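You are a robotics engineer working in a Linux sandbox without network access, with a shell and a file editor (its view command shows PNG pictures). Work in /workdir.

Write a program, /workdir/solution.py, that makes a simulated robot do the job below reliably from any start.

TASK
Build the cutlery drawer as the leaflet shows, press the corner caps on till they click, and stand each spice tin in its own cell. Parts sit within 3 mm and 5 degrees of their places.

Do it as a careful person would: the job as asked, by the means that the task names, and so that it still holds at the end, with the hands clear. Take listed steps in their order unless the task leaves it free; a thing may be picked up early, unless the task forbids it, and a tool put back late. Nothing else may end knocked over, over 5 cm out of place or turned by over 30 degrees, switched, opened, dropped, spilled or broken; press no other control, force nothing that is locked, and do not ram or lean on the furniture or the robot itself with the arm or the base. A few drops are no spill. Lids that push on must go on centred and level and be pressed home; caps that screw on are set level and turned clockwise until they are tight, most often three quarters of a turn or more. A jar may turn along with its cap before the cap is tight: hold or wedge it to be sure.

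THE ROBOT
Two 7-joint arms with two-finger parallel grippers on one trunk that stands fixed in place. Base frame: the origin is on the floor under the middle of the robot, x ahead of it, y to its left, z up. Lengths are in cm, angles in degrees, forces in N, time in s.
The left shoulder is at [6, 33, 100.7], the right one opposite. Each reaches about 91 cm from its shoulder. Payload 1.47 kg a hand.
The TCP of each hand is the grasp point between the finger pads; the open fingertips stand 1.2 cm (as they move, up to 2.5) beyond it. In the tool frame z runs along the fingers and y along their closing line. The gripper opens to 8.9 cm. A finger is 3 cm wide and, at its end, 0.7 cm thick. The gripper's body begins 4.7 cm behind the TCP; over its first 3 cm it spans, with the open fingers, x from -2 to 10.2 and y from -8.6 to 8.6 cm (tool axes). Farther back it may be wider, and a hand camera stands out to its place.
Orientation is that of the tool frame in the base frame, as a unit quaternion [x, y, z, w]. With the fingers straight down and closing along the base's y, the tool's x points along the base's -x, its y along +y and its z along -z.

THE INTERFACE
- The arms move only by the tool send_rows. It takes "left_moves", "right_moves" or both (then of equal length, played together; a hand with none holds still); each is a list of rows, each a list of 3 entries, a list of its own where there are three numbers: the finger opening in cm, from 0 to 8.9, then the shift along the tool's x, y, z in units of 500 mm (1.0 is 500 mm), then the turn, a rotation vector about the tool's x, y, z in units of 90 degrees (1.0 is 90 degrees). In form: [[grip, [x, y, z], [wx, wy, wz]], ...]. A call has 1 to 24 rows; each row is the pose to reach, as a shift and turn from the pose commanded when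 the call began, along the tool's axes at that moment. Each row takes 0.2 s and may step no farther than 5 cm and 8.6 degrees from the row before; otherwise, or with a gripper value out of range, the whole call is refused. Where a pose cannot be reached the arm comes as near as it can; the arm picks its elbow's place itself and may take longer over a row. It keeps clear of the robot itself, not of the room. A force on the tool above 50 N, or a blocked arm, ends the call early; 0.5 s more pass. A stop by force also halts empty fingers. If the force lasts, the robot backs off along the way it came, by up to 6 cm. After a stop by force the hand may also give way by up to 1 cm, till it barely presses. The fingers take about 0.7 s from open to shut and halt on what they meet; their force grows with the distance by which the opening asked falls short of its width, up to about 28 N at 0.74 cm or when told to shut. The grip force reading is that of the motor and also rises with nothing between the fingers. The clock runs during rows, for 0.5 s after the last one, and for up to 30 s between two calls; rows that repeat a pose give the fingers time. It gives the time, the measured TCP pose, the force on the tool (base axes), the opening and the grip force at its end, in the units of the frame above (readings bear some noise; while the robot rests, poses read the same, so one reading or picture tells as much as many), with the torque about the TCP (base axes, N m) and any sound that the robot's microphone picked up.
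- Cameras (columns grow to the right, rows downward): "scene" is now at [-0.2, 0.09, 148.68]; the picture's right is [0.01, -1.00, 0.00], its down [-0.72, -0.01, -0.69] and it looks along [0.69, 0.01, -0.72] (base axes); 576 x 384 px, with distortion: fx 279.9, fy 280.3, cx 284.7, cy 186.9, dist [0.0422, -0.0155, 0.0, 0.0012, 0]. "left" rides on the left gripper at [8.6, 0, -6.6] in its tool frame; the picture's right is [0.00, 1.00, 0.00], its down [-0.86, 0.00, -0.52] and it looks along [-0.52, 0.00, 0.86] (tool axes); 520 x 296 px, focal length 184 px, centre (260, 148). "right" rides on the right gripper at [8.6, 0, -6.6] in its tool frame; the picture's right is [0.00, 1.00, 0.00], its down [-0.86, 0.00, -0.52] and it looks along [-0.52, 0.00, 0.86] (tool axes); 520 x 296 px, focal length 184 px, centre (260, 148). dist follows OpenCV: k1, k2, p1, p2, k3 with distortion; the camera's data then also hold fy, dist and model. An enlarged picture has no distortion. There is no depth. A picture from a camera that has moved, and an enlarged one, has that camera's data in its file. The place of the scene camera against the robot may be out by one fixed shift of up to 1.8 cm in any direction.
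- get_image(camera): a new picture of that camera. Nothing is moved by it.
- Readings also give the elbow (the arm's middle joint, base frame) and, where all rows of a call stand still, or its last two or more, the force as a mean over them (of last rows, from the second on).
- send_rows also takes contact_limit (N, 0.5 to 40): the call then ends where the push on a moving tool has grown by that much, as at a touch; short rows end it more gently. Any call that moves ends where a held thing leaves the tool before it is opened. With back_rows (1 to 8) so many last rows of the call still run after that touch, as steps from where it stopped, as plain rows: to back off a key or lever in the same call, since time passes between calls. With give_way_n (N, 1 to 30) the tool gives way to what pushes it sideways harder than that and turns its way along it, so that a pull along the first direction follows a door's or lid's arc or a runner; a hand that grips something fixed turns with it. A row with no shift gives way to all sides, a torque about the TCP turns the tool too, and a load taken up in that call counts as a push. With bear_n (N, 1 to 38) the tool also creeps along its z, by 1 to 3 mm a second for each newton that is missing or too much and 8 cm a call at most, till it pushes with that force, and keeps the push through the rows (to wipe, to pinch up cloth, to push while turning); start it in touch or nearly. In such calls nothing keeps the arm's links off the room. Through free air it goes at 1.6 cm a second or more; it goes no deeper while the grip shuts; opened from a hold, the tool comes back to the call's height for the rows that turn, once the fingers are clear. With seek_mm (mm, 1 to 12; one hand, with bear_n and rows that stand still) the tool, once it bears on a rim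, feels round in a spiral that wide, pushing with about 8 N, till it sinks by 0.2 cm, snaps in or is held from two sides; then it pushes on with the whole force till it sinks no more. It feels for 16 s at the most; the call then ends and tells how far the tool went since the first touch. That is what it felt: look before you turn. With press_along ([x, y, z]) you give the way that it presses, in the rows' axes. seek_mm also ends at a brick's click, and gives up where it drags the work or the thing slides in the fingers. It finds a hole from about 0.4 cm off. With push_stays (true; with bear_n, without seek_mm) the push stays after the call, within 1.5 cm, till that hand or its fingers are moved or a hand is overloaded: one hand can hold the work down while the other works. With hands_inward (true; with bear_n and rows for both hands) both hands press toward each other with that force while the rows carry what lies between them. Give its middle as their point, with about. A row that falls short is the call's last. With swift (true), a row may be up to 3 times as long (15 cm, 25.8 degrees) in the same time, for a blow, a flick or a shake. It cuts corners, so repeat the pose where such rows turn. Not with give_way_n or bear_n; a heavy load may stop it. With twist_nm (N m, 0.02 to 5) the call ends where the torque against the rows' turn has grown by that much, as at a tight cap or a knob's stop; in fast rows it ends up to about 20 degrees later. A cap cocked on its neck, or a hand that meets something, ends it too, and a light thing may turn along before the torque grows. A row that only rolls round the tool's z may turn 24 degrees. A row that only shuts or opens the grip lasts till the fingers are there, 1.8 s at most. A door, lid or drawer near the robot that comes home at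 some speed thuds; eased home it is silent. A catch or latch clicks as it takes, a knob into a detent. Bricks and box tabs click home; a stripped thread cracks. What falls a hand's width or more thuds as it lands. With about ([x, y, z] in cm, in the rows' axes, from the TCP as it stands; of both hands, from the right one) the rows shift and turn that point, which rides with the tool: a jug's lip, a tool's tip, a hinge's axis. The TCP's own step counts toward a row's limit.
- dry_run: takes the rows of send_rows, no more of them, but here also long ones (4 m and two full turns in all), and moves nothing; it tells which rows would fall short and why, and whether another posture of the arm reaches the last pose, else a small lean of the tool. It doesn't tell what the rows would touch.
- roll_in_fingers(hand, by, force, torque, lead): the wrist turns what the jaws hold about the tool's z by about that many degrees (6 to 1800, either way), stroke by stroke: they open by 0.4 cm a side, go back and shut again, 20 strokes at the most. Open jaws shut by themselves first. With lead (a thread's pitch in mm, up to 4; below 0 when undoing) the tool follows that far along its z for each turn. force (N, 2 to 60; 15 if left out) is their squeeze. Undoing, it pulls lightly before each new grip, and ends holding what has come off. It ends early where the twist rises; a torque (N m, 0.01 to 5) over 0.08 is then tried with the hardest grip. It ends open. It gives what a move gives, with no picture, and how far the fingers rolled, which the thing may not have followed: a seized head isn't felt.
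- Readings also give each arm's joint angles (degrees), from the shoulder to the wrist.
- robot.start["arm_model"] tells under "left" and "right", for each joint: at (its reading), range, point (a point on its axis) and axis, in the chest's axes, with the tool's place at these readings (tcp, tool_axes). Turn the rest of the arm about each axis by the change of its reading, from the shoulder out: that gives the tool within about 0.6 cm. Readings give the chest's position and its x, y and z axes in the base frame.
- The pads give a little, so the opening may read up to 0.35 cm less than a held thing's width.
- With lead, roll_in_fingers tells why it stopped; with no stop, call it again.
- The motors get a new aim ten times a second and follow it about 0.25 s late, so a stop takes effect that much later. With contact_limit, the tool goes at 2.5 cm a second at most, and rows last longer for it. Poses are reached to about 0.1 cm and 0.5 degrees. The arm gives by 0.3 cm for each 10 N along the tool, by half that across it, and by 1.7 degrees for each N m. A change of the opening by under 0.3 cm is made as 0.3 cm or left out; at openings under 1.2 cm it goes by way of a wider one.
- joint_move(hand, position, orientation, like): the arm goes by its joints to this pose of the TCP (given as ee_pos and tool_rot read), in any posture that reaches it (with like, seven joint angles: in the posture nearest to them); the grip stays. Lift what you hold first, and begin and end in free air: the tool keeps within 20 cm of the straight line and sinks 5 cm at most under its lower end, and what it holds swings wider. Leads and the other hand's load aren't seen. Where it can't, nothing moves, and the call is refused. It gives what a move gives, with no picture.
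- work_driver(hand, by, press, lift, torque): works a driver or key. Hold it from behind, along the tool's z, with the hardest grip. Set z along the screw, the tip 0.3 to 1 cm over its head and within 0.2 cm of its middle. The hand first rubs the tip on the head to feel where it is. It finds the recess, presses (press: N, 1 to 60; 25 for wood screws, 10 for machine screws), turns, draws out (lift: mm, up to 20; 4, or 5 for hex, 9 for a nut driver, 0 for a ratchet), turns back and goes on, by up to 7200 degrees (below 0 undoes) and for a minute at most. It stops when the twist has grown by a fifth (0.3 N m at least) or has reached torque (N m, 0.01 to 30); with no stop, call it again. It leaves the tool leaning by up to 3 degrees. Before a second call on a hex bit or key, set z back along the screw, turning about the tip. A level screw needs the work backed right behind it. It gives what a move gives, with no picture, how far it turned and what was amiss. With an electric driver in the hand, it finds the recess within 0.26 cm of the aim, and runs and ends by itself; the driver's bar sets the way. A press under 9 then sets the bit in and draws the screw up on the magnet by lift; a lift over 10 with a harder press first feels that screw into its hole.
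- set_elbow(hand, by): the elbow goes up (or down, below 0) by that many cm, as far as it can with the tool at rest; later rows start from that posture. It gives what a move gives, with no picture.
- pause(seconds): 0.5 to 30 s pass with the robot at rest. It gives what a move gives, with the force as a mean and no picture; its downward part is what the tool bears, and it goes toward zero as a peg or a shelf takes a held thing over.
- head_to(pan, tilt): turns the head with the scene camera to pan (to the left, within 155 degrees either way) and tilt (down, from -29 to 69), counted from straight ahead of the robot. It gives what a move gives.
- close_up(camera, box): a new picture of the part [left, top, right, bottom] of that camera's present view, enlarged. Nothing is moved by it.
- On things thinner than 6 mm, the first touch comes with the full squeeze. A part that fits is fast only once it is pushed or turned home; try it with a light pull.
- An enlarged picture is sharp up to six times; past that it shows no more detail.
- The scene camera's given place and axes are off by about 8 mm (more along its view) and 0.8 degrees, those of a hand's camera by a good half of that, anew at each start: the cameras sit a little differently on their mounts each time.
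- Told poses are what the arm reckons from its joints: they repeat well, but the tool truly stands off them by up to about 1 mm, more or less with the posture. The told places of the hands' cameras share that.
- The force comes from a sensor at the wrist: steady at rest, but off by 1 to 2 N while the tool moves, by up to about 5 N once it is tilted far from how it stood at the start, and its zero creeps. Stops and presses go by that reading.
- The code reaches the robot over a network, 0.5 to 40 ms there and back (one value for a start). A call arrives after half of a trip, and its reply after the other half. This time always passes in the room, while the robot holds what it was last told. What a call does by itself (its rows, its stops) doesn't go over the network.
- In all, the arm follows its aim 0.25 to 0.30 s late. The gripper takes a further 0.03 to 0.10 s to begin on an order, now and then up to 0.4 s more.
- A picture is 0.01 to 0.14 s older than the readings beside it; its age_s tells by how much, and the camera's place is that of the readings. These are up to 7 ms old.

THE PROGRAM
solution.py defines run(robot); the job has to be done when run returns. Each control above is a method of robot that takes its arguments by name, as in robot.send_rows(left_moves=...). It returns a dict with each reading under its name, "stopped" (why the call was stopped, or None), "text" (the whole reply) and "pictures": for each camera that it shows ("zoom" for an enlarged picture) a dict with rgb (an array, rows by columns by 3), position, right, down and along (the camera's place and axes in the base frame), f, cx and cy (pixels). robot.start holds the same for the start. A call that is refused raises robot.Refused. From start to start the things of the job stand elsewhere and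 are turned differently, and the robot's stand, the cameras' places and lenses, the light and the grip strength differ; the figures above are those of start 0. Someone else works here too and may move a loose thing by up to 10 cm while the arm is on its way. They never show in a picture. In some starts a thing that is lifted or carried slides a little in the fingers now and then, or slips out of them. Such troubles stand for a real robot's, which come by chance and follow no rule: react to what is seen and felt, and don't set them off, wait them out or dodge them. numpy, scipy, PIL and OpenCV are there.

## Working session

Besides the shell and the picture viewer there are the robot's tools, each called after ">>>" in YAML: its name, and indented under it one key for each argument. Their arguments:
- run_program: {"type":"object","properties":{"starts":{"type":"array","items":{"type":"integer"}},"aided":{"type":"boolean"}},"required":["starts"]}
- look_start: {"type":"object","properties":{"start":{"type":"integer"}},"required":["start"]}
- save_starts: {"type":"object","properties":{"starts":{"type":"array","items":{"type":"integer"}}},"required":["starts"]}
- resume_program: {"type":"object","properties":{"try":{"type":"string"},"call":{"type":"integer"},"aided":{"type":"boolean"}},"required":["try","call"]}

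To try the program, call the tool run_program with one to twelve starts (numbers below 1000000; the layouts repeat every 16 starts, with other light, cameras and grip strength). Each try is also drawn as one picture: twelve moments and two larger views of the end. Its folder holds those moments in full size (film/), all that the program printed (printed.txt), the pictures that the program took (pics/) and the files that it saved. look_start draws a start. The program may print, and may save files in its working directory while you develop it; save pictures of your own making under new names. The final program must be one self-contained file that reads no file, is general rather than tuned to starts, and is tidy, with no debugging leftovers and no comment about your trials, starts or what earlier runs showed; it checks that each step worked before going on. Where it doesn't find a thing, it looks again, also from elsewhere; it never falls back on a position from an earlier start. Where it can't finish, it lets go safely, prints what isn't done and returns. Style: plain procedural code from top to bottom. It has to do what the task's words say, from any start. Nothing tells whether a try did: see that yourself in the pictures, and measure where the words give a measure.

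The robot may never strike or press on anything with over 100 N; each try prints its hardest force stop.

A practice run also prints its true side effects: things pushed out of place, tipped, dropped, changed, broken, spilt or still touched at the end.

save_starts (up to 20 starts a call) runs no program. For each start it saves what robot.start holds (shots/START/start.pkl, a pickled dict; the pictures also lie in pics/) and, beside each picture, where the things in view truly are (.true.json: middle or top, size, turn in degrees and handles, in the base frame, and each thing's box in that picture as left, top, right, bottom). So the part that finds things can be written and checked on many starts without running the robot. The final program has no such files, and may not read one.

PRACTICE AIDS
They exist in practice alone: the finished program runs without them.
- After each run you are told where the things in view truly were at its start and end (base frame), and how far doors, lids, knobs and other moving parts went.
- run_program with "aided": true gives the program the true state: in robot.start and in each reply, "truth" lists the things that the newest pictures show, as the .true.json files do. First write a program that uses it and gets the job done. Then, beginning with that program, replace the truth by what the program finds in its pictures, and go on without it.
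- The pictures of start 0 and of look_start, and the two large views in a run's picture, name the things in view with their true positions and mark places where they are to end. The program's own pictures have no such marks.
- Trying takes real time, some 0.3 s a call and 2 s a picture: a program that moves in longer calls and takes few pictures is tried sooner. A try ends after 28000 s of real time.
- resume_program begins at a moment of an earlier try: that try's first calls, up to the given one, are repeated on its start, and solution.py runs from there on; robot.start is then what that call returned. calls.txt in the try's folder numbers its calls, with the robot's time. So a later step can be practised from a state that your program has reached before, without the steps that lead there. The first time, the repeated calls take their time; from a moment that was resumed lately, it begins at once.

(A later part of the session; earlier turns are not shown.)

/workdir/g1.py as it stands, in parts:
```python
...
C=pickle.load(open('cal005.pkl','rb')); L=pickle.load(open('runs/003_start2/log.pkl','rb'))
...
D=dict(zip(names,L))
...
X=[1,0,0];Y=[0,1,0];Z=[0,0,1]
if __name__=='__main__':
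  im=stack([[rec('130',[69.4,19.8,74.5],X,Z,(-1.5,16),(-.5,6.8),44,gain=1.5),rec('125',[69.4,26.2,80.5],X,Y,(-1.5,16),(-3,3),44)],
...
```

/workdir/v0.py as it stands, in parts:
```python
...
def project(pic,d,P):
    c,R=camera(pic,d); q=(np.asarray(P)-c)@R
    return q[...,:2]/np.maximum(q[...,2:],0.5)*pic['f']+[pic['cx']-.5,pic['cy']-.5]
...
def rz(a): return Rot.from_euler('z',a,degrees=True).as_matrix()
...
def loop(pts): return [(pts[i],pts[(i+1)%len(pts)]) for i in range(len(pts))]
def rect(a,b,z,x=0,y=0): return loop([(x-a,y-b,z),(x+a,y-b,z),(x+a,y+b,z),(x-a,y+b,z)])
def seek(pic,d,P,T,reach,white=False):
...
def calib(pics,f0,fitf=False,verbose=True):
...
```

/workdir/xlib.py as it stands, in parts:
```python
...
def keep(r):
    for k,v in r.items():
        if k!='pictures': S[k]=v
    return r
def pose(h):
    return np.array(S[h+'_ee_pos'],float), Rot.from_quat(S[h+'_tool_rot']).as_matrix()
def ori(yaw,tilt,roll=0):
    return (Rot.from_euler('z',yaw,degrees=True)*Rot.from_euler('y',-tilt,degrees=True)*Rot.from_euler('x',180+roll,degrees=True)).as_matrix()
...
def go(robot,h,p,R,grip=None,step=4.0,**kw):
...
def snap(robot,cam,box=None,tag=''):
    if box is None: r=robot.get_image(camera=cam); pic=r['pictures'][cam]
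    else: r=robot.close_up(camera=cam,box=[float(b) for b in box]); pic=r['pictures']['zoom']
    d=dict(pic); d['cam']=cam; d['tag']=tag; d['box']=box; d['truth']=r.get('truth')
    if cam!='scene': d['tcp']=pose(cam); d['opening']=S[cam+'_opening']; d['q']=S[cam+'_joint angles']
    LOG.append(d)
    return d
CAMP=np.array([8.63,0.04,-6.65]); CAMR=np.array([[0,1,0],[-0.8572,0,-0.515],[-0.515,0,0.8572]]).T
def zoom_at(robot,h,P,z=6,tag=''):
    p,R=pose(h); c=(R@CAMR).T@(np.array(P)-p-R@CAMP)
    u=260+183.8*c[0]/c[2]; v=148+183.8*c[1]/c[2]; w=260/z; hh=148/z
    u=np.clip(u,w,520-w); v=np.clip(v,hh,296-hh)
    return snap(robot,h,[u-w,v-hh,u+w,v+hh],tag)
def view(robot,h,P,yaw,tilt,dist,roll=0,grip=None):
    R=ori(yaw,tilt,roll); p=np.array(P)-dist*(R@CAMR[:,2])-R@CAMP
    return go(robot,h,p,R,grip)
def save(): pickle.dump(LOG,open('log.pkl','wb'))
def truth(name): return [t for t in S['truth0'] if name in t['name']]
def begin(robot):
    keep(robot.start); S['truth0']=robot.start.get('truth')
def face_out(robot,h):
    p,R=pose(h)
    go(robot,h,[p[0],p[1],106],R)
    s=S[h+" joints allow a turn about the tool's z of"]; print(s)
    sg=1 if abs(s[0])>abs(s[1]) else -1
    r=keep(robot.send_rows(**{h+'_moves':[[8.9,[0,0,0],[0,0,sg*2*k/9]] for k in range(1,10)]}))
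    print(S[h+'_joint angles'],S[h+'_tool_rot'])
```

View /workdir/m1.png

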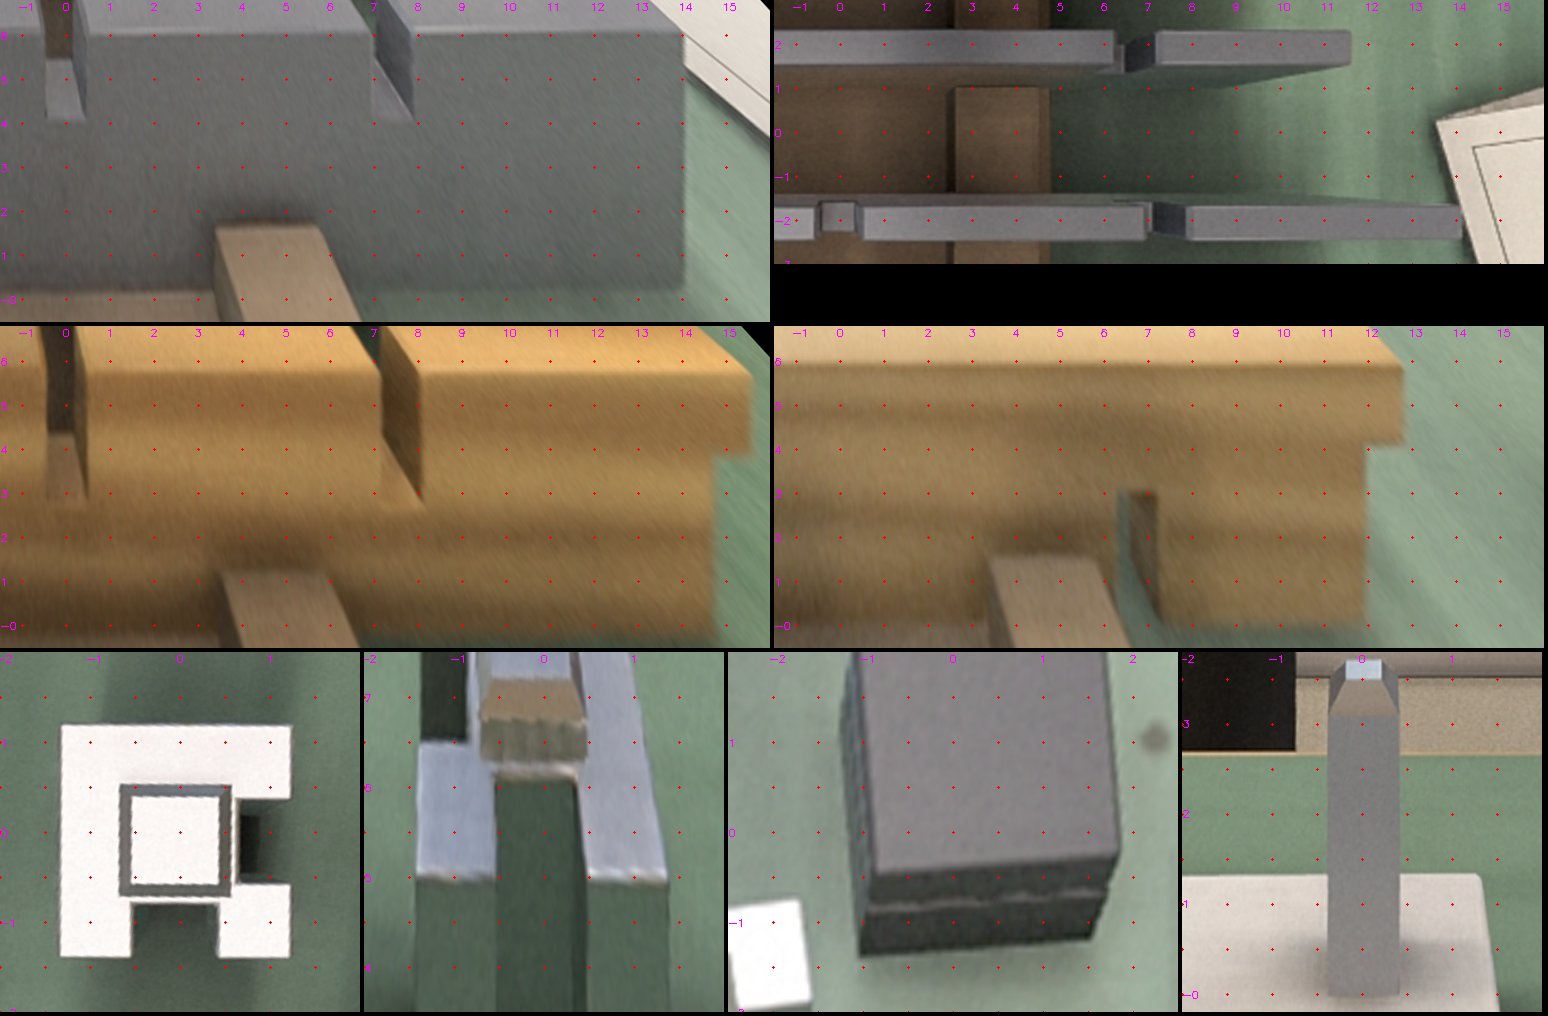

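```bash
cd /workdir; cat > g2.py <<'E'
from g1 import *
def fitp(pics,segf,x0,reaches=(8,4,2,2),sp=0.25,white=False):
    x=np.array(x0,float); ns=[max(2,int(np.linalg.norm(np.subtract(b,a))/sp)) for a,b in segf(x)]
    def pts(x):
        P=[];T=[]
        for (a,b),n in zip(segf(x),ns):
            a=np.array(a);b=np.array(b);t=(np.arange(n)+1)/(n+1);P.append(a+t[:,None]*(b-a));T.append(np.tile((b-a)/np.linalg.norm(b-a),(n,1)))
        return np.vstack(P),np.vstack(T)
    for reach in reaches:
        obs=[seek(p,d,*pts(x),reach,white) for p,d in pics]
        def res(x):
            P,T=pts(x); return np.concatenate([((project(p,d,P[ok])-uv[ok])*n[ok]).sum(1) for (p,d),(uv,n,ok) in zip(pics,obs)])
        x=least_squares(res,x,loss='soft_l1',f_scale=reach/6).x
    return np.round(x,3),np.round(np.median(abs(res(x))),2)
def pl(segs,x): return [(x[:3]+rz(x[3])@a,x[:3]+rz(x[3])@b) for a,b in segs]
def pp(*n): return [(D[k],C[2,D[k]['cam']][:6]) for k in n]
if __name__=='__main__':
  print('floor139',fitp(pp('139'),lambda x:pl(rect(14,16.5,0),x),[68.2,-1.5,75.7,.4],white=True))
  for n in (('123',),('124','125'),('128',),('129','130'),('109',),('139',)):
    print(n,fitp(pp(*n),lambda x:pl(rect(14.25,.4,0),x),[69.4,20.15,80.3,0],(3,2,2)))
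  print(fitp(pp('124','125','129','130','109'),lambda x:pl(rect(x[4],x[5],0),x),[69.4,20.15,80.3,0,14.2,.4],(3,2,2)))
  for n in (('145',),('146','147'),('150',),('151','152'),('156','157')):
    print(n,fitp(pp(*n),lambda x:pl(rect(12.9,.4,0),x),[69.5,-30.2,80.4,0],(3,2,2)))
  print(fitp(pp('146','147','151','152','156','157'),lambda x:pl(rect(x[4],x[5],0),x),[69.5,-30.2,80.4,0,12.9,.4],(3,2,2)))
  def post(x):
    a,g,b=x[4:7]
    return pl(loop([(u,v,0) for u,v in [(-a,-a),(a,-a),(a,-g),(b,-g),(b,g),(a,g),(a,a),(g,a),(g,b),(-g,b),(-g,a),(-a,a)]]),x)
  for n in ('112','116','118','121'): print(n,fitp(pp(n),lambda x:post(np.r_[x,1.3,.48,.67]),[54.75,36.1,80,-82],(12,6,3,2),0.1))
  print(fitp(pp('112','116','118','121'),post,[54.75,36.1,80,-82,1.3,.48,.67],(12,6,3,2),0.1))
  print(fitp(pp('132','135','137'),lambda x:pl(rect(x[4],x[4],0),x),[55.8,13.35,79.1,.4,.2],(12,6,3,2),0.05))
E
python3 g2.py
```

```text
floor139 (array([68.143, -1.539, 75.676,  0.421]), np.float64(0.06))
('123',) (array([68.808, 19.897, 79.659, -0.075]), np.float64(0.14))
('124', '125') (array([69.054, 19.972, 79.94 ,  0.006]), np.float64(0.27))
('128',) (array([69.397, 20.281, 80.364,  0.076]), np.float64(0.14))
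('129', '130') (array([69.398, 20.277, 80.378,  0.195]), np.float64(0.16))
('109',) (array([69.712, 19.903, 80.228, -0.086]), np.float64(0.16))
('139',) (array([69.525, 19.936, 80.764,  0.118]), np.float64(0.06))
(array([69.363, 20.164, 80.574,  0.079, 14.08 ,  0.384]), np.float64(0.28))
('145',) (array([ 69.48 , -30.173,  80.26 ,  -0.009]), np.float64(0.2))
('146', '147') (array([ 69.467, -30.171,  80.264,  -0.032]), np.float64(0.14))
('150',) (array([ 67.664, -28.48 ,  82.042,  -0.091]), np.float64(0.09))
('151', '152') (array([ 69.708, -30.036,  80.47 ,   0.386]), np.float64(0.61))
('156', '157') (array([ 69.457, -30.118,  80.285,  -0.057]), np.float64(0.21))
(array([ 69.462, -30.166,  80.345,   0.01 ,  12.834,   0.404]), np.float64(0.22))
112 (array([ 54.755,  36.103,  79.819, -82.295]), np.float64(0.36))
116 (array([ 54.675,  36.076,  80.135, -82.375]), np.float64(0.26))
118 (array([ 54.763,  36.244,  80.113, -82.269]), np.float64(0.28))
121 (array([ 54.799,  35.987,  80.18 , -82.369]), np.float64(0.18))
(array([ 54.757,  36.092,  80.309, -82.225,   1.267,   0.477,   0.614]), np.float64(0.46))
(array([55.96 , 13.362, 79.288,  0.544,  0.198]), np.float64(0.08))
```

```bash
cd /workdir; sed -i 's/^S={}/S={}\nOUT=open("out.txt","w")\ndef print(*a): OUT.write(" ".join(str(x) for x in a)+"\\n"); OUT.flush()\nnp.set_printoptions(suppress=True,linewidth=200)/' xlib.py; cat > x4.py <<'E'
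def run(robot):
    begin(robot)
    try: main(robot)
    finally: save()
def exact(robot,h):
    p=robot.get_image(camera=h)['pictures'][h]
    R=np.array([p['right'],p['down'],p['along']]).T@CAMR.T
    return p['position']-R@CAMP,R
def main(robot):
    for h,sg in (('left',1),('right',-1)):
        face_out(robot,h)
        go(robot,h,[55,sg*40,102],ori(0,10))
        r=keep(robot.joint_move(hand=h,position=[58,sg*40,100],orientation=list(Rot.from_matrix(ori(0,10)).as_quat()),like=[0,0,0,115,0,55,0]))
        print(r['text'])
    F=truth('drawer floor')[0]; c=np.array(F['centre']); c[2]=75.6; Q=Rot.from_euler('z',F['yaw']+90,degrees=True).as_matrix()
    h='left';sg=1
    for yaw,tilt,roll,dist,dx,dy in ((0,31,0,36,0,0),(0,31,0,21,0,0),(0,31,0,25,0,8),(0,31,0,25,0,-8),(30,20,0,28,0,0),(0,0,0,28,-3,0),(-30,55,0,26,3,0),(-90,40,0,20,0,0),(-90,31,0,28,-8,0),(-90,5,0,28,-3,5),(-60,30,-15,27,0,0),(0,30,20,27,0,0)):
        view(robot,h,c+[dx,dy,0],yaw*sg,tilt,dist,roll*sg,grip=1.5)
        snap(robot,h,tag='cal')
        for i,(a,b) in enumerate(((1,1),(1,-1),(-1,-1),(-1,1))): zoom_at(robot,h,c+Q@[12.5*a,15*b,2],5,tag='peg%d'%i)
    go(robot,h,[62,0,90],ori(0,0),grip=0); go(robot,h,[62,0,78.8],ori(0,0))
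    for z in np.arange(78.4,77.7,-.1): go(robot,h,[62,0,z],ori(0,0))
    go(robot,h,[62,0,88],ori(0,0))
    p=np.array([75.5,6,86.]);R=ori(-81,38)
    go(robot,h,p,R)
    p0,R0=exact(robot,h); cp=np.zeros(3); cw=np.zeros(3)
    print('off',np.round(p0-pose(h)[0],3),np.round(Rot.from_matrix(R0@R.T).as_rotvec(degrees=True),2))
    steps=[([0,0,0],0)]*2+[([0,0,0],.05)]*6+[([0,0,0],-.1)]*6+[([0,0,0],.3),([0,0,0],0),([0,0,0],0)]+[([.03,0,0],0)]*5+[([-.05,0,0],0)]*5+[([0,0,-.2],0)]*5+[([0,0,1],0),([0,0,-1],0),([0,0,.3],0),([0,0,-.3],0)]
    for d,w in steps:
        r=keep(robot.send_rows(left_moves=[[0,list(R.T@d/50),list(R.T@[0,0,w]/90)]])); cp+=d; cw[2]+=w
        p1,R1=exact(robot,h)
        print(np.round(cp,2),round(cw[2],2),'err',np.round(p1-p0-cp,2),np.round(Rot.from_matrix(R1@R0.T).as_rotvec(degrees=True)-cw,2),np.round(pose(h)[0]-p1,2))
E
cat xlib.py x4.py > solution.py
```

```text
(no output)
```

>>> run_program:
  starts: [2]
  aided: true

```text
start 2: the program ran to its end; ended at 83 s after 165 calls; force stops 0; side effects: none; picture: runs/006_start2/film.png
truly, at the start (base frame, cm): drawer floor middle [68.3, -1.5, 76.5], turned -90.0 degrees; corner post middle [54.9, 36.2, 77.4], turned -82.0 degrees; corner post middle [61.9, 36.8, 77.4], turned -87.0 degrees; corner post middle [74.8, 37.2, 77.4], turned -84.0 degrees; corner post middle [80.3, 36.8, 77.4], turned -111.0 degrees; long drawer wall middle [69.5, 20.2, 77.4], turned 0.0 degrees; short drawer wall middle [69.5, 28.2, 77.4], turned 0.0 degrees; long drawer wall middle [69.5, 24.2, 77.4], turned 0.0 degrees; short drawer wall middle [69.5, 32.2, 77.4], turned 0.0 degrees; oak cross rail middle [69.5, -22.2, 77.4], turned 0.0 degrees; oak divider middle [69.5, -26.2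, 77.4], turned 0.0 degrees; oak divider middle [69.5, -30.2, 77.4], turned 0.0 degrees; oak divider middle [69.5, -34.2, 77.4], turned 0.0 degrees; paprika tin middle [75.2, -41.3, 78.0], turned -94.0 degrees; turmeric tin middle [56.5, -44.5, 78.0], turned -106.0 degrees; basil tin middle [88.3, -36.1, 78.0], turned -73.0 degrees
truly, at the end (base frame, cm): drawer floor middle [68.3, -1.5, 76.5], turned -90.0 degrees; corner post middle [54.9, 36.2, 77.4], turned -82.0 degrees; corner post middle [61.9, 36.8, 77.4], turned -87.0 degrees; corner post middle [74.8, 37.2, 77.4], turned -84.0 degrees; corner post middle [80.3, 36.8, 77.4], turned -111.0 degrees; long drawer wall middle [69.5, 20.2, 77.4], turned 0.0 degrees; short drawer wall middle [69.5, 28.2, 77.4], turned 0.0 degrees; long drawer wall middle [69.5, 24.2, 77.4], turned 0.0 degrees; short drawer wall middle [69.5, 32.2, 77.4], turned 0.0 degrees; oak cross rail middle [69.5, -22.2, 77.4], turned 0.0 degrees; oak divider middle [69.5, -26.2, 77.4], turned 0.0 degrees; oak divider middle [69.5, -30.2, 77.4], turned 0.0 degrees; oak divider middle [69.5, -34.2, 77.4], turned 0.0 degrees; paprika tin middle [75.2, -41.3, 78.0], turned -94.0 degrees; turmeric tin middle [56.5, -44.5, 78.0], turned -106.0 degrees; basil tin middle [88.3, -36.1, 78.0], turned -73.0 degrees
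```

```bash
cd /workdir; d=$(ls -d runs/* | tail -1); grep -E "joint angles|time_s" $d/out.txt; tail -48 $d/out.txt | sed 's/None \[[^]]*\]//'
```

```text
time_s: 7.8
left_joint angles: [-16.4, 1.9, 8.3, 112.2, 1.5, 55.9, -8.6]
right_joint angles: [-62.0, 31.1, 93.7, 111.1, -32.5, 73.9, -137.7]
time_s: 14.7
left_joint angles: [-16.4, 1.9, 8.3, 112.1, 1.5, 55.9, -8.6]
right_joint angles: [-10.7, 2.1, 2.6, 111.8, 1.5, 56.3, -8.7]
go left [62.   0.  78.8] err [0.04 0.03 0.04] [0.   0.11 0.46]  [0.1, 0.2, 0.1] 44.4
go left [62.   0.  78.4] err [-0.1  -0.01 -0.03] [ 0.    0.11 -0.11]  [0.2, -0.1, 0.2] 45.1
go left [62.   0.  78.3] err [ 0.08 -0.01 -0.05] [ 0.    0.11 -0.11]  [0.0, 0.1, 0.1] 45.9
go left [62.   0.  78.2] err [-0.03  0.02  0.08] [ 0.   -0.   -0.11]  [0.3, 0.2, 0.5] 46.6
go left [62.   0.  78.1] err [-0.03  0.02 -0.05] [0.   0.   0.34]  [-0.1, -0.1, 0.1] 47.4
go left [62.  0. 78.] err [0.04 0.02 0.04] [ 0.    0.11 -0.11]  [0.0, -0.1, 0.0] 48.1
go left [62.   0.  77.9] err [0.02 0.02 0.13] [-0.11 -0.   -0.11]  [1.1, -0.3, 2.1] 48.8
go left [62.   0.  77.8] err [0.01 0.01 0.23] [ 0.   -0.   -0.11]  [-2.1, 2.2, 7.3] 49.6
go left [62.   0.  77.7] err [0.01 0.02 0.33] [0.   0.   0.34]  [-1.3, 2.8, 11.1] 50.3
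go left [62  0 88] err [-0.1  -0.02 -0.77] [ 0.   -0.   -0.11]  [0.1, 0.0, -0.1] 51.5
go left [75.5  6.  86. ] err [-0.02 -0.07  0.11] [0.23 0.03 0.01]  [-1.1, 2.0, 1.7] 54.6
off [-0.056 -0.067  0.096] [ 0.4   0.07 -0.02]
[0. 0. 0.] 0.0 err [-0.    0.   -0.01] [ 0.06 -0.01  0.05] [ 0.06  0.06 -0.09]
[0. 0. 0.] 0.0 err [-0.    0.   -0.01] [ 0.06 -0.01  0.05] [ 0.06  0.06 -0.09]
[0. 0. 0.] 0.05 err [-0.    0.   -0.01] [ 0.06 -0.01  0.  ] [ 0.06  0.06 -0.09]
[0. 0. 0.] 0.1 err [-0.   -0.   -0.01] [ 0.05 -0.01 -0.05] [ 0.06  0.06 -0.09]
[0. 0. 0.] 0.15 err [-0.    0.   -0.01] [ 0.06 -0.01 -0.1 ] [ 0.06  0.06 -0.09]
[0. 0. 0.] 0.2 err [-0.    0.   -0.01] [ 0.06 -0.01 -0.15] [ 0.06  0.06 -0.09]
[0. 0. 0.] 0.25 err [-0.    0.   -0.01] [ 0.06 -0.01 -0.2 ] [ 0.06  0.06 -0.09]
[0. 0. 0.] 0.3 err [-0.    0.   -0.01] [ 0.06 -0.01 -0.25] [ 0.06  0.06 -0.09]
[0. 0. 0.] 0.2 err [-0.    0.   -0.01] [ 0.06 -0.01 -0.15] [ 0.06  0.06 -0.09]
[0. 0. 0.] 0.1 err [-0.    0.   -0.01] [ 0.06 -0.01 -0.05] [ 0.06  0.06 -0.09]
[0. 0. 0.] -0.0 err [-0.    0.   -0.01] [ 0.06 -0.01  0.05] [ 0.06  0.06 -0.09]
[0. 0. 0.] -0.1 err [-0.    0.   -0.01] [ 0.06 -0.01  0.15] [ 0.06  0.06 -0.09]
[0. 0. 0.] -0.2 err [-0.    0.   -0.01] [ 0.06 -0.01  0.25] [ 0.06  0.06 -0.09]
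[0. 0. 0.] -0.3 err [-0.    0.   -0.01] [ 0.06 -0.01  0.35] [ 0.06  0.06 -0.09]
[0. 0. 0.] -0.0 err [-0.   -0.01  0.  ] [ 0.05 -0.01  0.05] [ 0.06  0.07 -0.1 ]
[0. 0. 0.] -0.0 err [-0.   -0.01 -0.01] [ 0.06 -0.01  0.05] [ 0.06  0.07 -0.09]
[0. 0. 0.] -0.0 err [-0.    0.   -0.01] [ 0.06 -0.01  0.05] [ 0.06  0.06 -0.09]
[0.03 0.   0.  ] -0.0 err [ 0.07  0.01 -0.02] [0.04 0.   0.05] [ 0.05  0.04 -0.09]
[0.06 0.   0.  ] -0.0 err [ 0.04  0.01 -0.02] [0.04 0.   0.06] [ 0.06  0.04 -0.09]
[0.09 0.   0.  ] -0.0 err [ 0.01  0.01 -0.01] [ 0.04 -0.    0.06] [ 0.06  0.04 -0.09]
[0.12 0.   0.  ] -0.0 err [-0.02  0.01 -0.02] [0.04 0.   0.06] [ 0.06  0.04 -0.08]
[0.15 0.   0.  ] -0.0 err [ 0.03  0.14 -0.01] [ 0.06 -0.01  0.06] [ 0.11 -0.   -0.11]
[0.1 0.  0. ] -0.0 err [ 0.04  0.08 -0.15] [ 0.06 -0.    0.04] [ 0.07  0.03 -0.07]
[0.05 0.   0.  ] -0.0 err [-0.01  0.08 -0.15] [ 0.06 -0.01  0.06] [ 0.05  0.06 -0.09]
[-0.  0.  0.] -0.0 err [ 0.04  0.08 -0.15] [ 0.05 -0.01  0.05] [ 0.06  0.05 -0.09]
[-0.05  0.    0.  ] -0.0 err [-0.02  0.1  -0.14] [ 0.05 -0.03  0.05] [ 0.07  0.06 -0.09]
[-0.1  0.   0. ] -0.0 err [ 0.03  0.09 -0.15] [ 0.04 -0.02  0.04] [ 0.08  0.05 -0.08]
[-0.1  0.  -0.2] -0.0 err [ 0.03  0.09 -0.16] [0.07 0.01 0.05] [ 0.07  0.03 -0.11]
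[-0.1  0.  -0.4] -0.0 err [ 0.03  0.09 -0.18] [0.08 0.01 0.05] [ 0.06  0.04 -0.11]
[-0.1  0.  -0.6] -0.0 err [ 0.    0.09 -0.1 ] [ 0.06 -0.02  0.05] [ 0.08  0.04 -0.1 ]
[-0.1  0.  -0.8] -0.0 err [ 0.01  0.07 -0.12] [ 0.06 -0.01  0.04] [ 0.06  0.05 -0.1 ]
[-0.1  0.  -1. ] -0.0 err [ 0.    0.07 -0.13] [ 0.04 -0.02  0.02] [ 0.08  0.03 -0.09]
[-0.1  0.   0. ] -0.0 err [ 0.    0.06 -0.13] [0.09 0.   0.1 ] [ 0.07  0.06 -0.12]
[-0.1  0.  -1. ] -0.0 err [ 0.01  0.06 -0.12] [ 0.04 -0.02  0.07] [ 0.09  0.04 -0.1 ]
[-0.1  0.  -0.7] -0.0 err [ 0.03  0.05 -0.1 ] [-0.05 -0.13  0.12] [ 0.08  0.04 -0.05]
[-0.1  0.  -1. ] -0.0 err [-0.    0.05 -0.1 ] [-0.07 -0.08  0.12] [ 0.09  0.06 -0.1 ]
```

```bash
cd /workdir
cat > g3.py <<'E'
from g2 import *
L=pickle.load(open('runs/006_start2/log.pkl','rb'))
pics=[p for p in L if p['tag']=='cal']
A=np.array([np.r_[p['tcp'][1].T@(p['position']-p['tcp'][0]),Rot.from_matrix(p['tcp'][1].T@np.array([p['right'],p['down'],p['along']]).T).as_matrix()[:,2]] for s in (2,4,11) for p in pickle.load(open(f'runs/005_start{s}/log.pkl','rb')) if 'tcp' in p])
print(A.mean(0),A.std(0))
x=calib(pics,[68.3,-1.5,75.6,0.4],verbose=True); print(calib(pics,[68.3,-1.5,75.6,0.4],True,False))
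PG=((1,1),(1,-1),(-1,-1),(-1,1)); obs=[]
for p in L:
    if p['tag'][:3]=='peg':
        i=int(p['tag'][3]); P=x[6:9]+rz(x[9])@[12.5*PG[i][0],15*PG[i][1],3.45]
        uv=project(p,x[:6],P)
        if not(20<uv[0]<500 and 20<uv[1]<276): continue
        y,r=fitp([(p,x[:6])],lambda y:pl(rect(.2,.2,0),np.r_[y,P[2],x[9]]),P[:2],(5,4,3,2),0.05)
        print(i,np.round(y-P[:2],2),r,end=' | ')
        if r<.3: obs.append((p,i,project(p,x[:6],np.r_[y,P[2]])))
    else: print()
for fitf in (0,1):
    def res(y):
        return np.concatenate([project(dict(p,f=p['f']*(1+fitf*y[6]/100)),y[:6],y[7+3*i:10+3*i])-uv for p,i,uv in obs])
    y=least_squares(res,np.r_[x[:6],0,np.ravel([x[6:9]+rz(x[9])@[12.5*a,15*b,3.4] for a,b in PG])],loss='cauchy',f_scale=.7)
    print(np.round(y.x[:7],3),np.median(abs(y.fun))); print(np.round((y.x[7:].reshape(4,3)-x[6:9])@rz(x[9]),3))
E
python3 g3.py
cat > x5.py <<'E'
def run(robot):
    begin(robot)
    h='left'
    keep(robot.joint_move(hand=h,position=[58,40,100],orientation=list(Rot.from_matrix(ori(0,10)).as_quat()),like=[0,0,0,115,0,55,0]))
    for kw in ({},{'contact_limit':10},{'give_way_n':25}):
      p=np.array([62,20,95.]);R=ori(-30,20)
      go(robot,h,p,R)
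      print(kw)
      for ax in range(6):
        p0,R0=exact(robot,h); out=[]
        for k in range(14):
            d=np.zeros(6); d[ax]=(.03 if ax<3 else .15)*(1 if k<7 else -1)
            keep(robot.send_rows(left_moves=[[8.9,list(d[:3]/50),list(d[3:]/90)]],**kw))
            p1,R1=exact(robot,h); out.append(np.r_[R0.T@(p1-p0),Rot.from_matrix(R0.T@R1).as_rotvec(degrees=True)])
        out=np.array(out); print(ax,np.round(out[:,ax],2),'others',np.round(np.ptp(out,axis=0),2))
def exact(robot,h):
    p=robot.get_image(camera=h)['pictures'][h]
    R=np.array([p['right'],p['down'],p['along']]).T@CAMR.T
    return p['position']-R@CAMP,R
E
cat xlib.py x5.py > solution.py
```

```text
[ 8.64479898 -0.0153079  -6.62555345 -0.51703955 -0.00041067  0.85596037] [0.05092927 0.06141164 0.08118097 0.00074845 0.00100704 0.00045195]
[ 0.183 -0.128 -0.236  0.192  0.133 -0.271 68.14  -1.599 75.624  0.378  0.312  0.   ]
      [-0.03   0.01  -0.141 -0.004 -0.21  -0.27 ] 223 0.04
      [ 0.014 -0.022  0.021 -0.007 -0.015  0.128] 208 0.06
      [0.027 0.039 0.    0.106 0.001 0.13 ] 218 0.08
      [-0.099 -0.091 -0.051 -0.067 -0.038  0.124] 218 0.06
      [-0.019 -0.004  0.002 -0.015 -0.117  0.022] 206 0.04
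      [-0.001 -0.008  0.075  0.024 -0.183  0.087] 210 0.07
      [ 0.043  0.084 -0.078  0.1   -0.021 -0.002] 188 0.04
      [-0.007 -0.011 -0.006 -0.017 -0.183  0.072] 178 0.09
      [-0.043 -0.023  0.019 -0.087 -0.06   0.042] 209 0.03
      [-0.021  0.111 -0.019 -0.006 -0.149 -0.094] 154 0.02
      [-0.079 -0.029 -0.03   0.014 -0.088 -0.01 ] 209 0.04
      [-0.125 -0.066 -0.163 -0.098  0.057  0.192] 211 0.08
[ 0.18564813 -0.11628897  0.02592584  0.21478962  0.1501762  -0.19519821 68.13405835 -1.61016007 75.59878421  0.31290718  0.81087779 -1.40112108]

0 [ 0.02 -0.07] 0.18 | 1 [-0.01 -0.07] 0.21 | 2 [-0.05 -0.07] 0.22 | 3 [-0.   -0.06] 0.36 | 
0 [0.03 0.08] 0.24 | 1 [ 0.04 -0.03] 0.08 | 2 [-0.04 -0.03] 0.11 | 3 [-0.07  0.06] 0.24 | 
0 [ 0.1  -0.26] 0.05 | 1 [0.11 0.06] 0.26 | 2 [0.1  0.02] 0.19 | 3 [0. 0.] nan | 
0 [-0.06 -0.1 ] 0.13 | 1 [-0.09 -0.53] 0.01 | 2 [-0.1  -0.06] 0.11 | 3 [-0.07  0.  ] 0.3 | 
1 [ 0.03 -0.07] 0.2 | 2 [ 0. -0.] nan | 3 [-0.05  0.02] 0.19 | 
0 [0.04 0.1 ] 0.35 | 1 [ 0.05 -0.07] 0.26 | 2 [-0.05 -0.06] 0.19 | 3 [-0.09  0.07] 0.16 | 
0 [-0.    0.11] 0.12 | 1 [0.03 0.13] 0.11 | 2 [0.06 0.12] 0.17 | 
1 [ 0.04 -0.08] 0.2 | 2 [-0.03 -0.07] 0.13 | 
0 [0.02 0.05] 0.21 | 1 [ 0.03 -0.08] 0.11 | 2 [-0.1  -0.06] 0.22 | 3 [0. 0.] nan | 
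0 [0.03 0.12] 0.18 | 3 [-0.04  0.14] 0.22 | 
0 [-0.01  0.09] 0.22 | 2 [-0.01  0.07] 0.11 | 3 [0. 0.] nan | 
0 [-0.12 -0.17] 0.12 | 1 [-0. -0.] nan | 2 [-0.11 -0.02] 0.22 | 3 [-0.1 -0.1] 0.21 | [    0.186    -0.093    -0.315     0.252     0.17     -0.165 81456.248] 0.762426550394224
[[ 12.583  15.138   3.424]
 [ 12.564 -15.166   3.444]
 [-12.655 -15.1     3.434]
 [-12.54   15.067   3.511]]
[ 0.17  -0.08  -0.215  0.309  0.22  -0.134 -0.928] 0.6133933376926564
[[ 12.699  15.209   3.39 ]
 [ 12.629 -15.266   3.438]
 [-12.681 -15.084   3.512]
 [-12.64   15.191   3.416]]
numpy/_core/fromnumeric.py:3860: RuntimeWarning: Mean of empty slice.
  return _methods._mean(a, axis=axis, dtype=dtype,
numpy/_core/_methods.py:144: RuntimeWarning: invalid value encountered in scalar divide
  ret = ret.dtype.type(ret / rcount)
```

>>> run_program:
  starts: [2]
  aided: true

```text
start 2: the program ran to its end; ended at 199 s after 526 calls; force stops 0; side effects: none; picture: runs/007_start2/film.png
truly, at the start (base frame, cm): drawer floor middle [68.3, -1.5, 76.5], turned -90.0 degrees; corner post middle [54.9, 36.2, 77.4], turned -82.0 degrees; corner post middle [61.9, 36.8, 77.4], turned -87.0 degrees; corner post middle [74.8, 37.2, 77.4], turned -84.0 degrees; corner post middle [80.3, 36.8, 77.4], turned -111.0 degrees; long drawer wall middle [69.5, 20.2, 77.4], turned 0.0 degrees; short drawer wall middle [69.5, 28.2, 77.4], turned 0.0 degrees; long drawer wall middle [69.5, 24.2, 77.4], turned 0.0 degrees; short drawer wall middle [69.5, 32.2, 77.4], turned 0.0 degrees; oak cross rail middle [69.5, -22.2, 77.4], turned 0.0 degrees; oak divider middle [69.5, -26.2, 77.4], turned 0.0 degrees; oak divider middle [69.5, -30.2, 77.4], turned 0.0 degrees; oak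 divider middle [69.5, -34.2, 77.4], turned 0.0 degrees; paprika tin middle [75.2, -41.3, 78.0], turned -94.0 degrees; turmeric tin middle [56.5, -44.5, 78.0], turned -106.0 degrees; basil tin middle [88.3, -36.1, 78.0], turned -73.0 degrees
truly, at the end (base frame, cm): drawer floor middle [68.3, -1.5, 76.5], turned -90.0 degrees; corner post middle [54.9, 36.2, 77.4], turned -82.0 degrees; corner post middle [61.9, 36.8, 77.4], turned -87.0 degrees; corner post middle [74.8, 37.2, 77.4], turned -84.0 degrees; corner post middle [80.3, 36.8, 77.4], turned -111.0 degrees; long drawer wall middle [69.5, 20.2, 77.4], turned 0.0 degrees; short drawer wall middle [69.5, 28.2, 77.4], turned 0.0 degrees; long drawer wall middle [69.5, 24.2, 77.4], turned 0.0 degrees; short drawer wall middle [69.5, 32.2, 77.4], turned 0.0 degrees; oak cross rail middle [69.5, -22.2, 77.4], turned 0.0 degrees; oak divider middle [69.5, -26.2, 77.4], turned 0.0 degrees; oak divider middle [69.5, -30.2, 77.4], turned 0.0 degrees; oak divider middle [69.5, -34.2, 77.4], turned 0.0 degrees; paprika tin middle [75.2, -41.3, 78.0], turned -94.0 degrees; turmeric tin middle [56.5, -44.5, 78.0], turned -106.0 degrees; basil tin middle [88.3, -36.1, 78.0], turned -73.0 degrees
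```

```bash
cd /workdir; d=$(ls -d runs/* | tail -1); grep -v ^go $d/out.txt
```

```text
{}
0 [0.03 0.04 0.04 0.04 0.14 0.13 0.19 0.2  0.17 0.18 0.05 0.05 0.05 0.05] others [0.17 0.13 0.07 0.02 0.03 0.05]
1 [0.03 0.03 0.03 0.16 0.14 0.14 0.14 0.14 0.14 0.14 0.14 0.02 0.04 0.04] others [0.08 0.13 0.02 0.03 0.01 0.03]
2 [-0.01  0.02  0.12  0.11  0.11  0.22  0.22  0.22  0.11  0.1   0.11  0.11  0.02  0.02] others [0.09 0.05 0.23 0.03 0.02 0.02]
3 [0.43 0.41 0.41 0.42 1.09 1.07 1.07 1.07 1.07 1.07 0.39 0.41 0.42 0.42] others [0.03 0.02 0.02 0.7  0.23 0.24]
4 [0.24 0.24 0.68 0.69 0.68 0.68 1.11 1.13 1.12 0.7  0.68 0.69 0.23 0.24] others [0.07 0.03 0.05 0.43 0.9  0.15]
5 [-0.    0.63  0.63  0.63  0.63  1.11  1.1   1.1   1.1   0.6   0.63  0.63  0.63 -0.01] others [0.05 0.02 0.03 0.26 0.24 1.12]
{'contact_limit': 10}
0 [-0.   -0.   -0.    0.08  0.09  0.17  0.16  0.16  0.16  0.07  0.1   0.02  0.03  0.02] others [0.17 0.11 0.05 0.04 0.03 0.03]
1 [-0.   -0.    0.05  0.04  0.15  0.14  0.14  0.14  0.14  0.14  0.04  0.05  0.05  0.02] others [0.1  0.15 0.05 0.03 0.03 0.04]
2 [-0.    0.09  0.08  0.08  0.19  0.18  0.18  0.18  0.18  0.18  0.09  0.09  0.1  -0.01] others [0.07 0.11 0.2  0.03 0.02 0.03]
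3 [ 0.01  0.    0.38  0.35  0.35  0.99  0.98  0.98  0.98  0.34  0.34  0.35  0.35 -0.09] others [0.05 0.05 0.09 1.08 0.34 0.41]
4 [-0.01 -0.01 -0.01  0.41  0.44  0.43  1.14  1.11  0.4   0.41  0.41  0.01 -0.02 -0.02] others [0.04 0.06 0.04 0.22 1.16 0.09]
5 [-0.01  0.49  0.47  0.63  1.12  1.1   1.1   1.1   1.1   1.1   0.62  0.63  0.63 -0.01] others [0.03 0.02 0.01 0.43 0.25 1.12]
{'give_way_n': 25}
0 [-0.01 -0.01  0.06  0.06  0.06  0.06  0.21  0.2   0.08  0.08  0.08  0.08  0.    0.01] others [0.22 0.07 0.1  0.02 0.04 0.03]
1 [-0.01 -0.01 -0.01  0.07  0.12  0.11  0.11  0.11  0.11  0.11 -0.03 -0.01 -0.01 -0.01] others [0.12 0.14 0.05 0.04 0.03 0.02]
2 [0.14 0.13 0.14 0.14 0.2  0.19 0.18 0.18 0.19 0.19 0.08 0.09 0.09 0.09] others [0.06 0.03 0.12 0.04 0.02 0.02]
3 [-0.    0.43  0.42  0.42  0.41  0.84  0.84  0.83  0.84  0.41  0.41  0.41  0.41 -0.04] others [0.13 0.1  0.12 0.88 0.44 0.37]
4 [-0.01  0.    0.67  0.66  0.66  0.66  1.1   1.13  0.69  0.66  0.67  0.66 -0.01  0.01] others [0.08 0.05 0.04 0.22 1.14 0.1 ]
5 [ 0.    0.    0.47  0.47  0.47  0.95  0.91  0.91  0.92  0.44  0.46  0.46 -0.02 -0.01] others [0.03 0.04 0.01 0.33 0.03 0.97]
```

```bash
cd /workdir; python3 - <<'E'
import pickle,numpy as np
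np.set_printoptions(suppress=True,precision=3)
for d in ('005_start2','005_start4','005_start11','006_start2','003_start2'):
  for h in ('left','right'):
    A=np.array([p['tcp'][1].T@(p['position']-p['tcp'][0]) for p in pickle.load(open(f'runs/{d}/log.pkl','rb')) if p['cam']==h and p['tag'] in('cal','')])
    if len(A): print(d,h,A.mean(0),A.std(0))
E
sed -i "s/^        snap(robot,h,tag='cal')/        keep(robot.pause(seconds=1.0)); snap(robot,h,tag='cal')/; /^    go(robot,h,\[62,0,90\]/,\$d" x4.py; cat xlib.py x4.py > solution.py; sed -i 's/006_start2/008_start2/' g3.py
```

```text
005_start2 left [ 8.651  0.08  -6.715] [0.071 0.047 0.036]
005_start2 right [ 8.631 -0.013 -6.633] [0.018 0.028 0.016]
005_start4 left [ 8.58  -0.098 -6.489] [0.079 0.035 0.042]
005_start4 right [ 8.666  0.007 -6.612] [0.016 0.024 0.014]
005_start11 left [ 8.684 -0.032 -6.67 ] [0.033 0.072 0.02 ]
005_start11 right [ 8.644 -0.005 -6.616] [0.016 0.023 0.016]
006_start2 left [ 8.633  0.064 -6.727] [0.068 0.051 0.044]
003_start2 left [ 8.63   0.079 -6.71 ] [0.07  0.059 0.03 ]
003_start2 right [ 8.658 -0.021 -6.649] [0.031 0.032 0.017]
```

>>> run_program:
  starts: [2]
  aided: true

```text
start 2: the program ran to its end; ended at 61 s after 92 calls; force stops 0; side effects: none; picture: runs/008_start2/film.png
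truly, at the start (base frame, cm): drawer floor middle [68.3, -1.5, 76.5], turned -90.0 degrees; corner post middle [54.9, 36.2, 77.4], turned -82.0 degrees; corner post middle [61.9, 36.8, 77.4], turned -87.0 degrees; corner post middle [74.8, 37.2, 77.4], turned -84.0 degrees; corner post middle [80.3, 36.8, 77.4], turned -111.0 degrees; long drawer wall middle [69.5, 20.2, 77.4], turned 0.0 degrees; short drawer wall middle [69.5, 28.2, 77.4], turned 0.0 degrees; long drawer wall middle [69.5, 24.2, 77.4], turned 0.0 degrees; short drawer wall middle [69.5, 32.2, 77.4], turned 0.0 degrees; oak cross rail middle [69.5, -22.2, 77.4], turned 0.0 degrees; oak divider middle [69.5, -26.2, 77.4], turned 0.0 degrees; oak divider middle [69.5, -30.2, 77.4], turned 0.0 degrees; oak divider middle [69.5, -34.2, 77.4], turned 0.0 degrees; paprika tin middle [75.2, -41.3, 78.0], turned -94.0 degrees; turmeric tin middle [56.5, -44.5, 78.0], turned -106.0 degrees; basil tin middle [88.3, -36.1, 78.0], turned -73.0 degrees
truly, at the end (base frame, cm): drawer floor middle [68.3, -1.5, 76.5], turned -90.0 degrees; corner post middle [54.9, 36.2, 77.4], turned -82.0 degrees; corner post middle [61.9, 36.8, 77.4], turned -87.0 degrees; corner post middle [74.8, 37.2, 77.4], turned -84.0 degrees; corner post middle [80.3, 36.8, 77.4], turned -111.0 degrees; long drawer wall middle [69.5, 20.2, 77.4], turned 0.0 degrees; short drawer wall middle [69.5, 28.2, 77.4], turned 0.0 degrees; long drawer wall middle [69.5, 24.2, 77.4], turned 0.0 degrees; short drawer wall middle [69.5, 32.2, 77.4], turned 0.0 degrees; oak cross rail middle [69.5, -22.2, 77.4], turned 0.0 degrees; oak divider middle [69.5, -26.2, 77.4], turned 0.0 degrees; oak divider middle [69.5, -30.2, 77.4], turned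 0.0 degrees; oak divider middle [69.5, -34.2, 77.4], turned 0.0 degrees; paprika tin middle [75.2, -41.3, 78.0], turned -94.0 degrees; turmeric tin middle [56.5, -44.5, 78.0], turned -106.0 degrees; basil tin middle [88.3, -36.1, 78.0], turned -73.0 degrees
```

```bash
cd /workdir; python3 g3.py 2>/dev/null | grep -v '|'
```

```text
[ 8.64479898 -0.0153079  -6.62555345 -0.51703955 -0.00041067  0.85596037] [0.05092927 0.06141164 0.08118097 0.00074845 0.00100704 0.00045195]
[ 0.147 -0.178 -0.232  0.178  0.157 -0.273 68.169 -1.555 75.694  0.401 -0.033  0.   ]
      [-0.051 -0.023  0.043 -0.016 -0.011  0.101] 221 0.07
      [ 0.011 -0.013  0.009 -0.    -0.046  0.025] 206 0.06
      [-0.008  0.01  -0.    -0.008 -0.028 -0.002] 217 0.03
      [ 0.003  0.031  0.014 -0.013 -0.074 -0.126] 221 0.05
      [-0.011  0.001  0.008  0.005 -0.027  0.045] 213 0.03
      [-0.018 -0.022  0.011  0.011 -0.004  0.043] 208 0.05
      [-0.01  -0.003 -0.013 -0.009 -0.061 -0.055] 188 0.04
      [ 0.001 -0.003 -0.023 -0.015  0.103 -0.035] 179 0.07
      [ 0.014  0.    -0.001  0.061  0.076  0.049] 208 0.09
      [ 0.007 -0.038 -0.001  0.016  0.027  0.016] 155 0.03
      [ 0.011 -0.002 -0.012  0.01  -0.006  0.019] 208 0.04
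      [ 0.014 -0.019 -0.009  0.004 -0.072  0.073] 209 0.08
[ 0.14789723 -0.17655651 -0.28157151  0.17737685  0.15322224 -0.2561197  68.16743191 -1.55372047 75.6876483   0.38699264 -0.10853013  0.28784378]


[[ 12.486  14.993   3.41 ]
 [ 12.488 -14.983   3.433]
 [-12.501 -15.006   3.382]
 [-12.469  14.958   3.43 ]]
[ 0.123 -0.152 -0.193  0.225  0.205 -0.283 -0.025] 0.3499347577242702
[[ 12.488  14.994   3.411]
 [ 12.489 -14.984   3.435]
 [-12.502 -15.008   3.382]
 [-12.471  14.96    3.43 ]]
```

```bash
cd /workdir
python3 - <<'E'
import pickle,numpy as np,cv2
rows=[]
for s in (4,11):
    L=pickle.load(open(f'runs/005_start{s}/log.pkl','rb'))
    for h in ('left','right'): rows.append(np.hstack([p['rgb'] for p in L if p['tag']=='survey' and p['cam']==h]))
rows.append(np.hstack([p['rgb'] for p in L if p['tag']=='finger' and p['cam']=='left']))
cv2.imwrite('m1.png',np.vstack(rows)[...,::-1])
E
```

```text
(no output)
```

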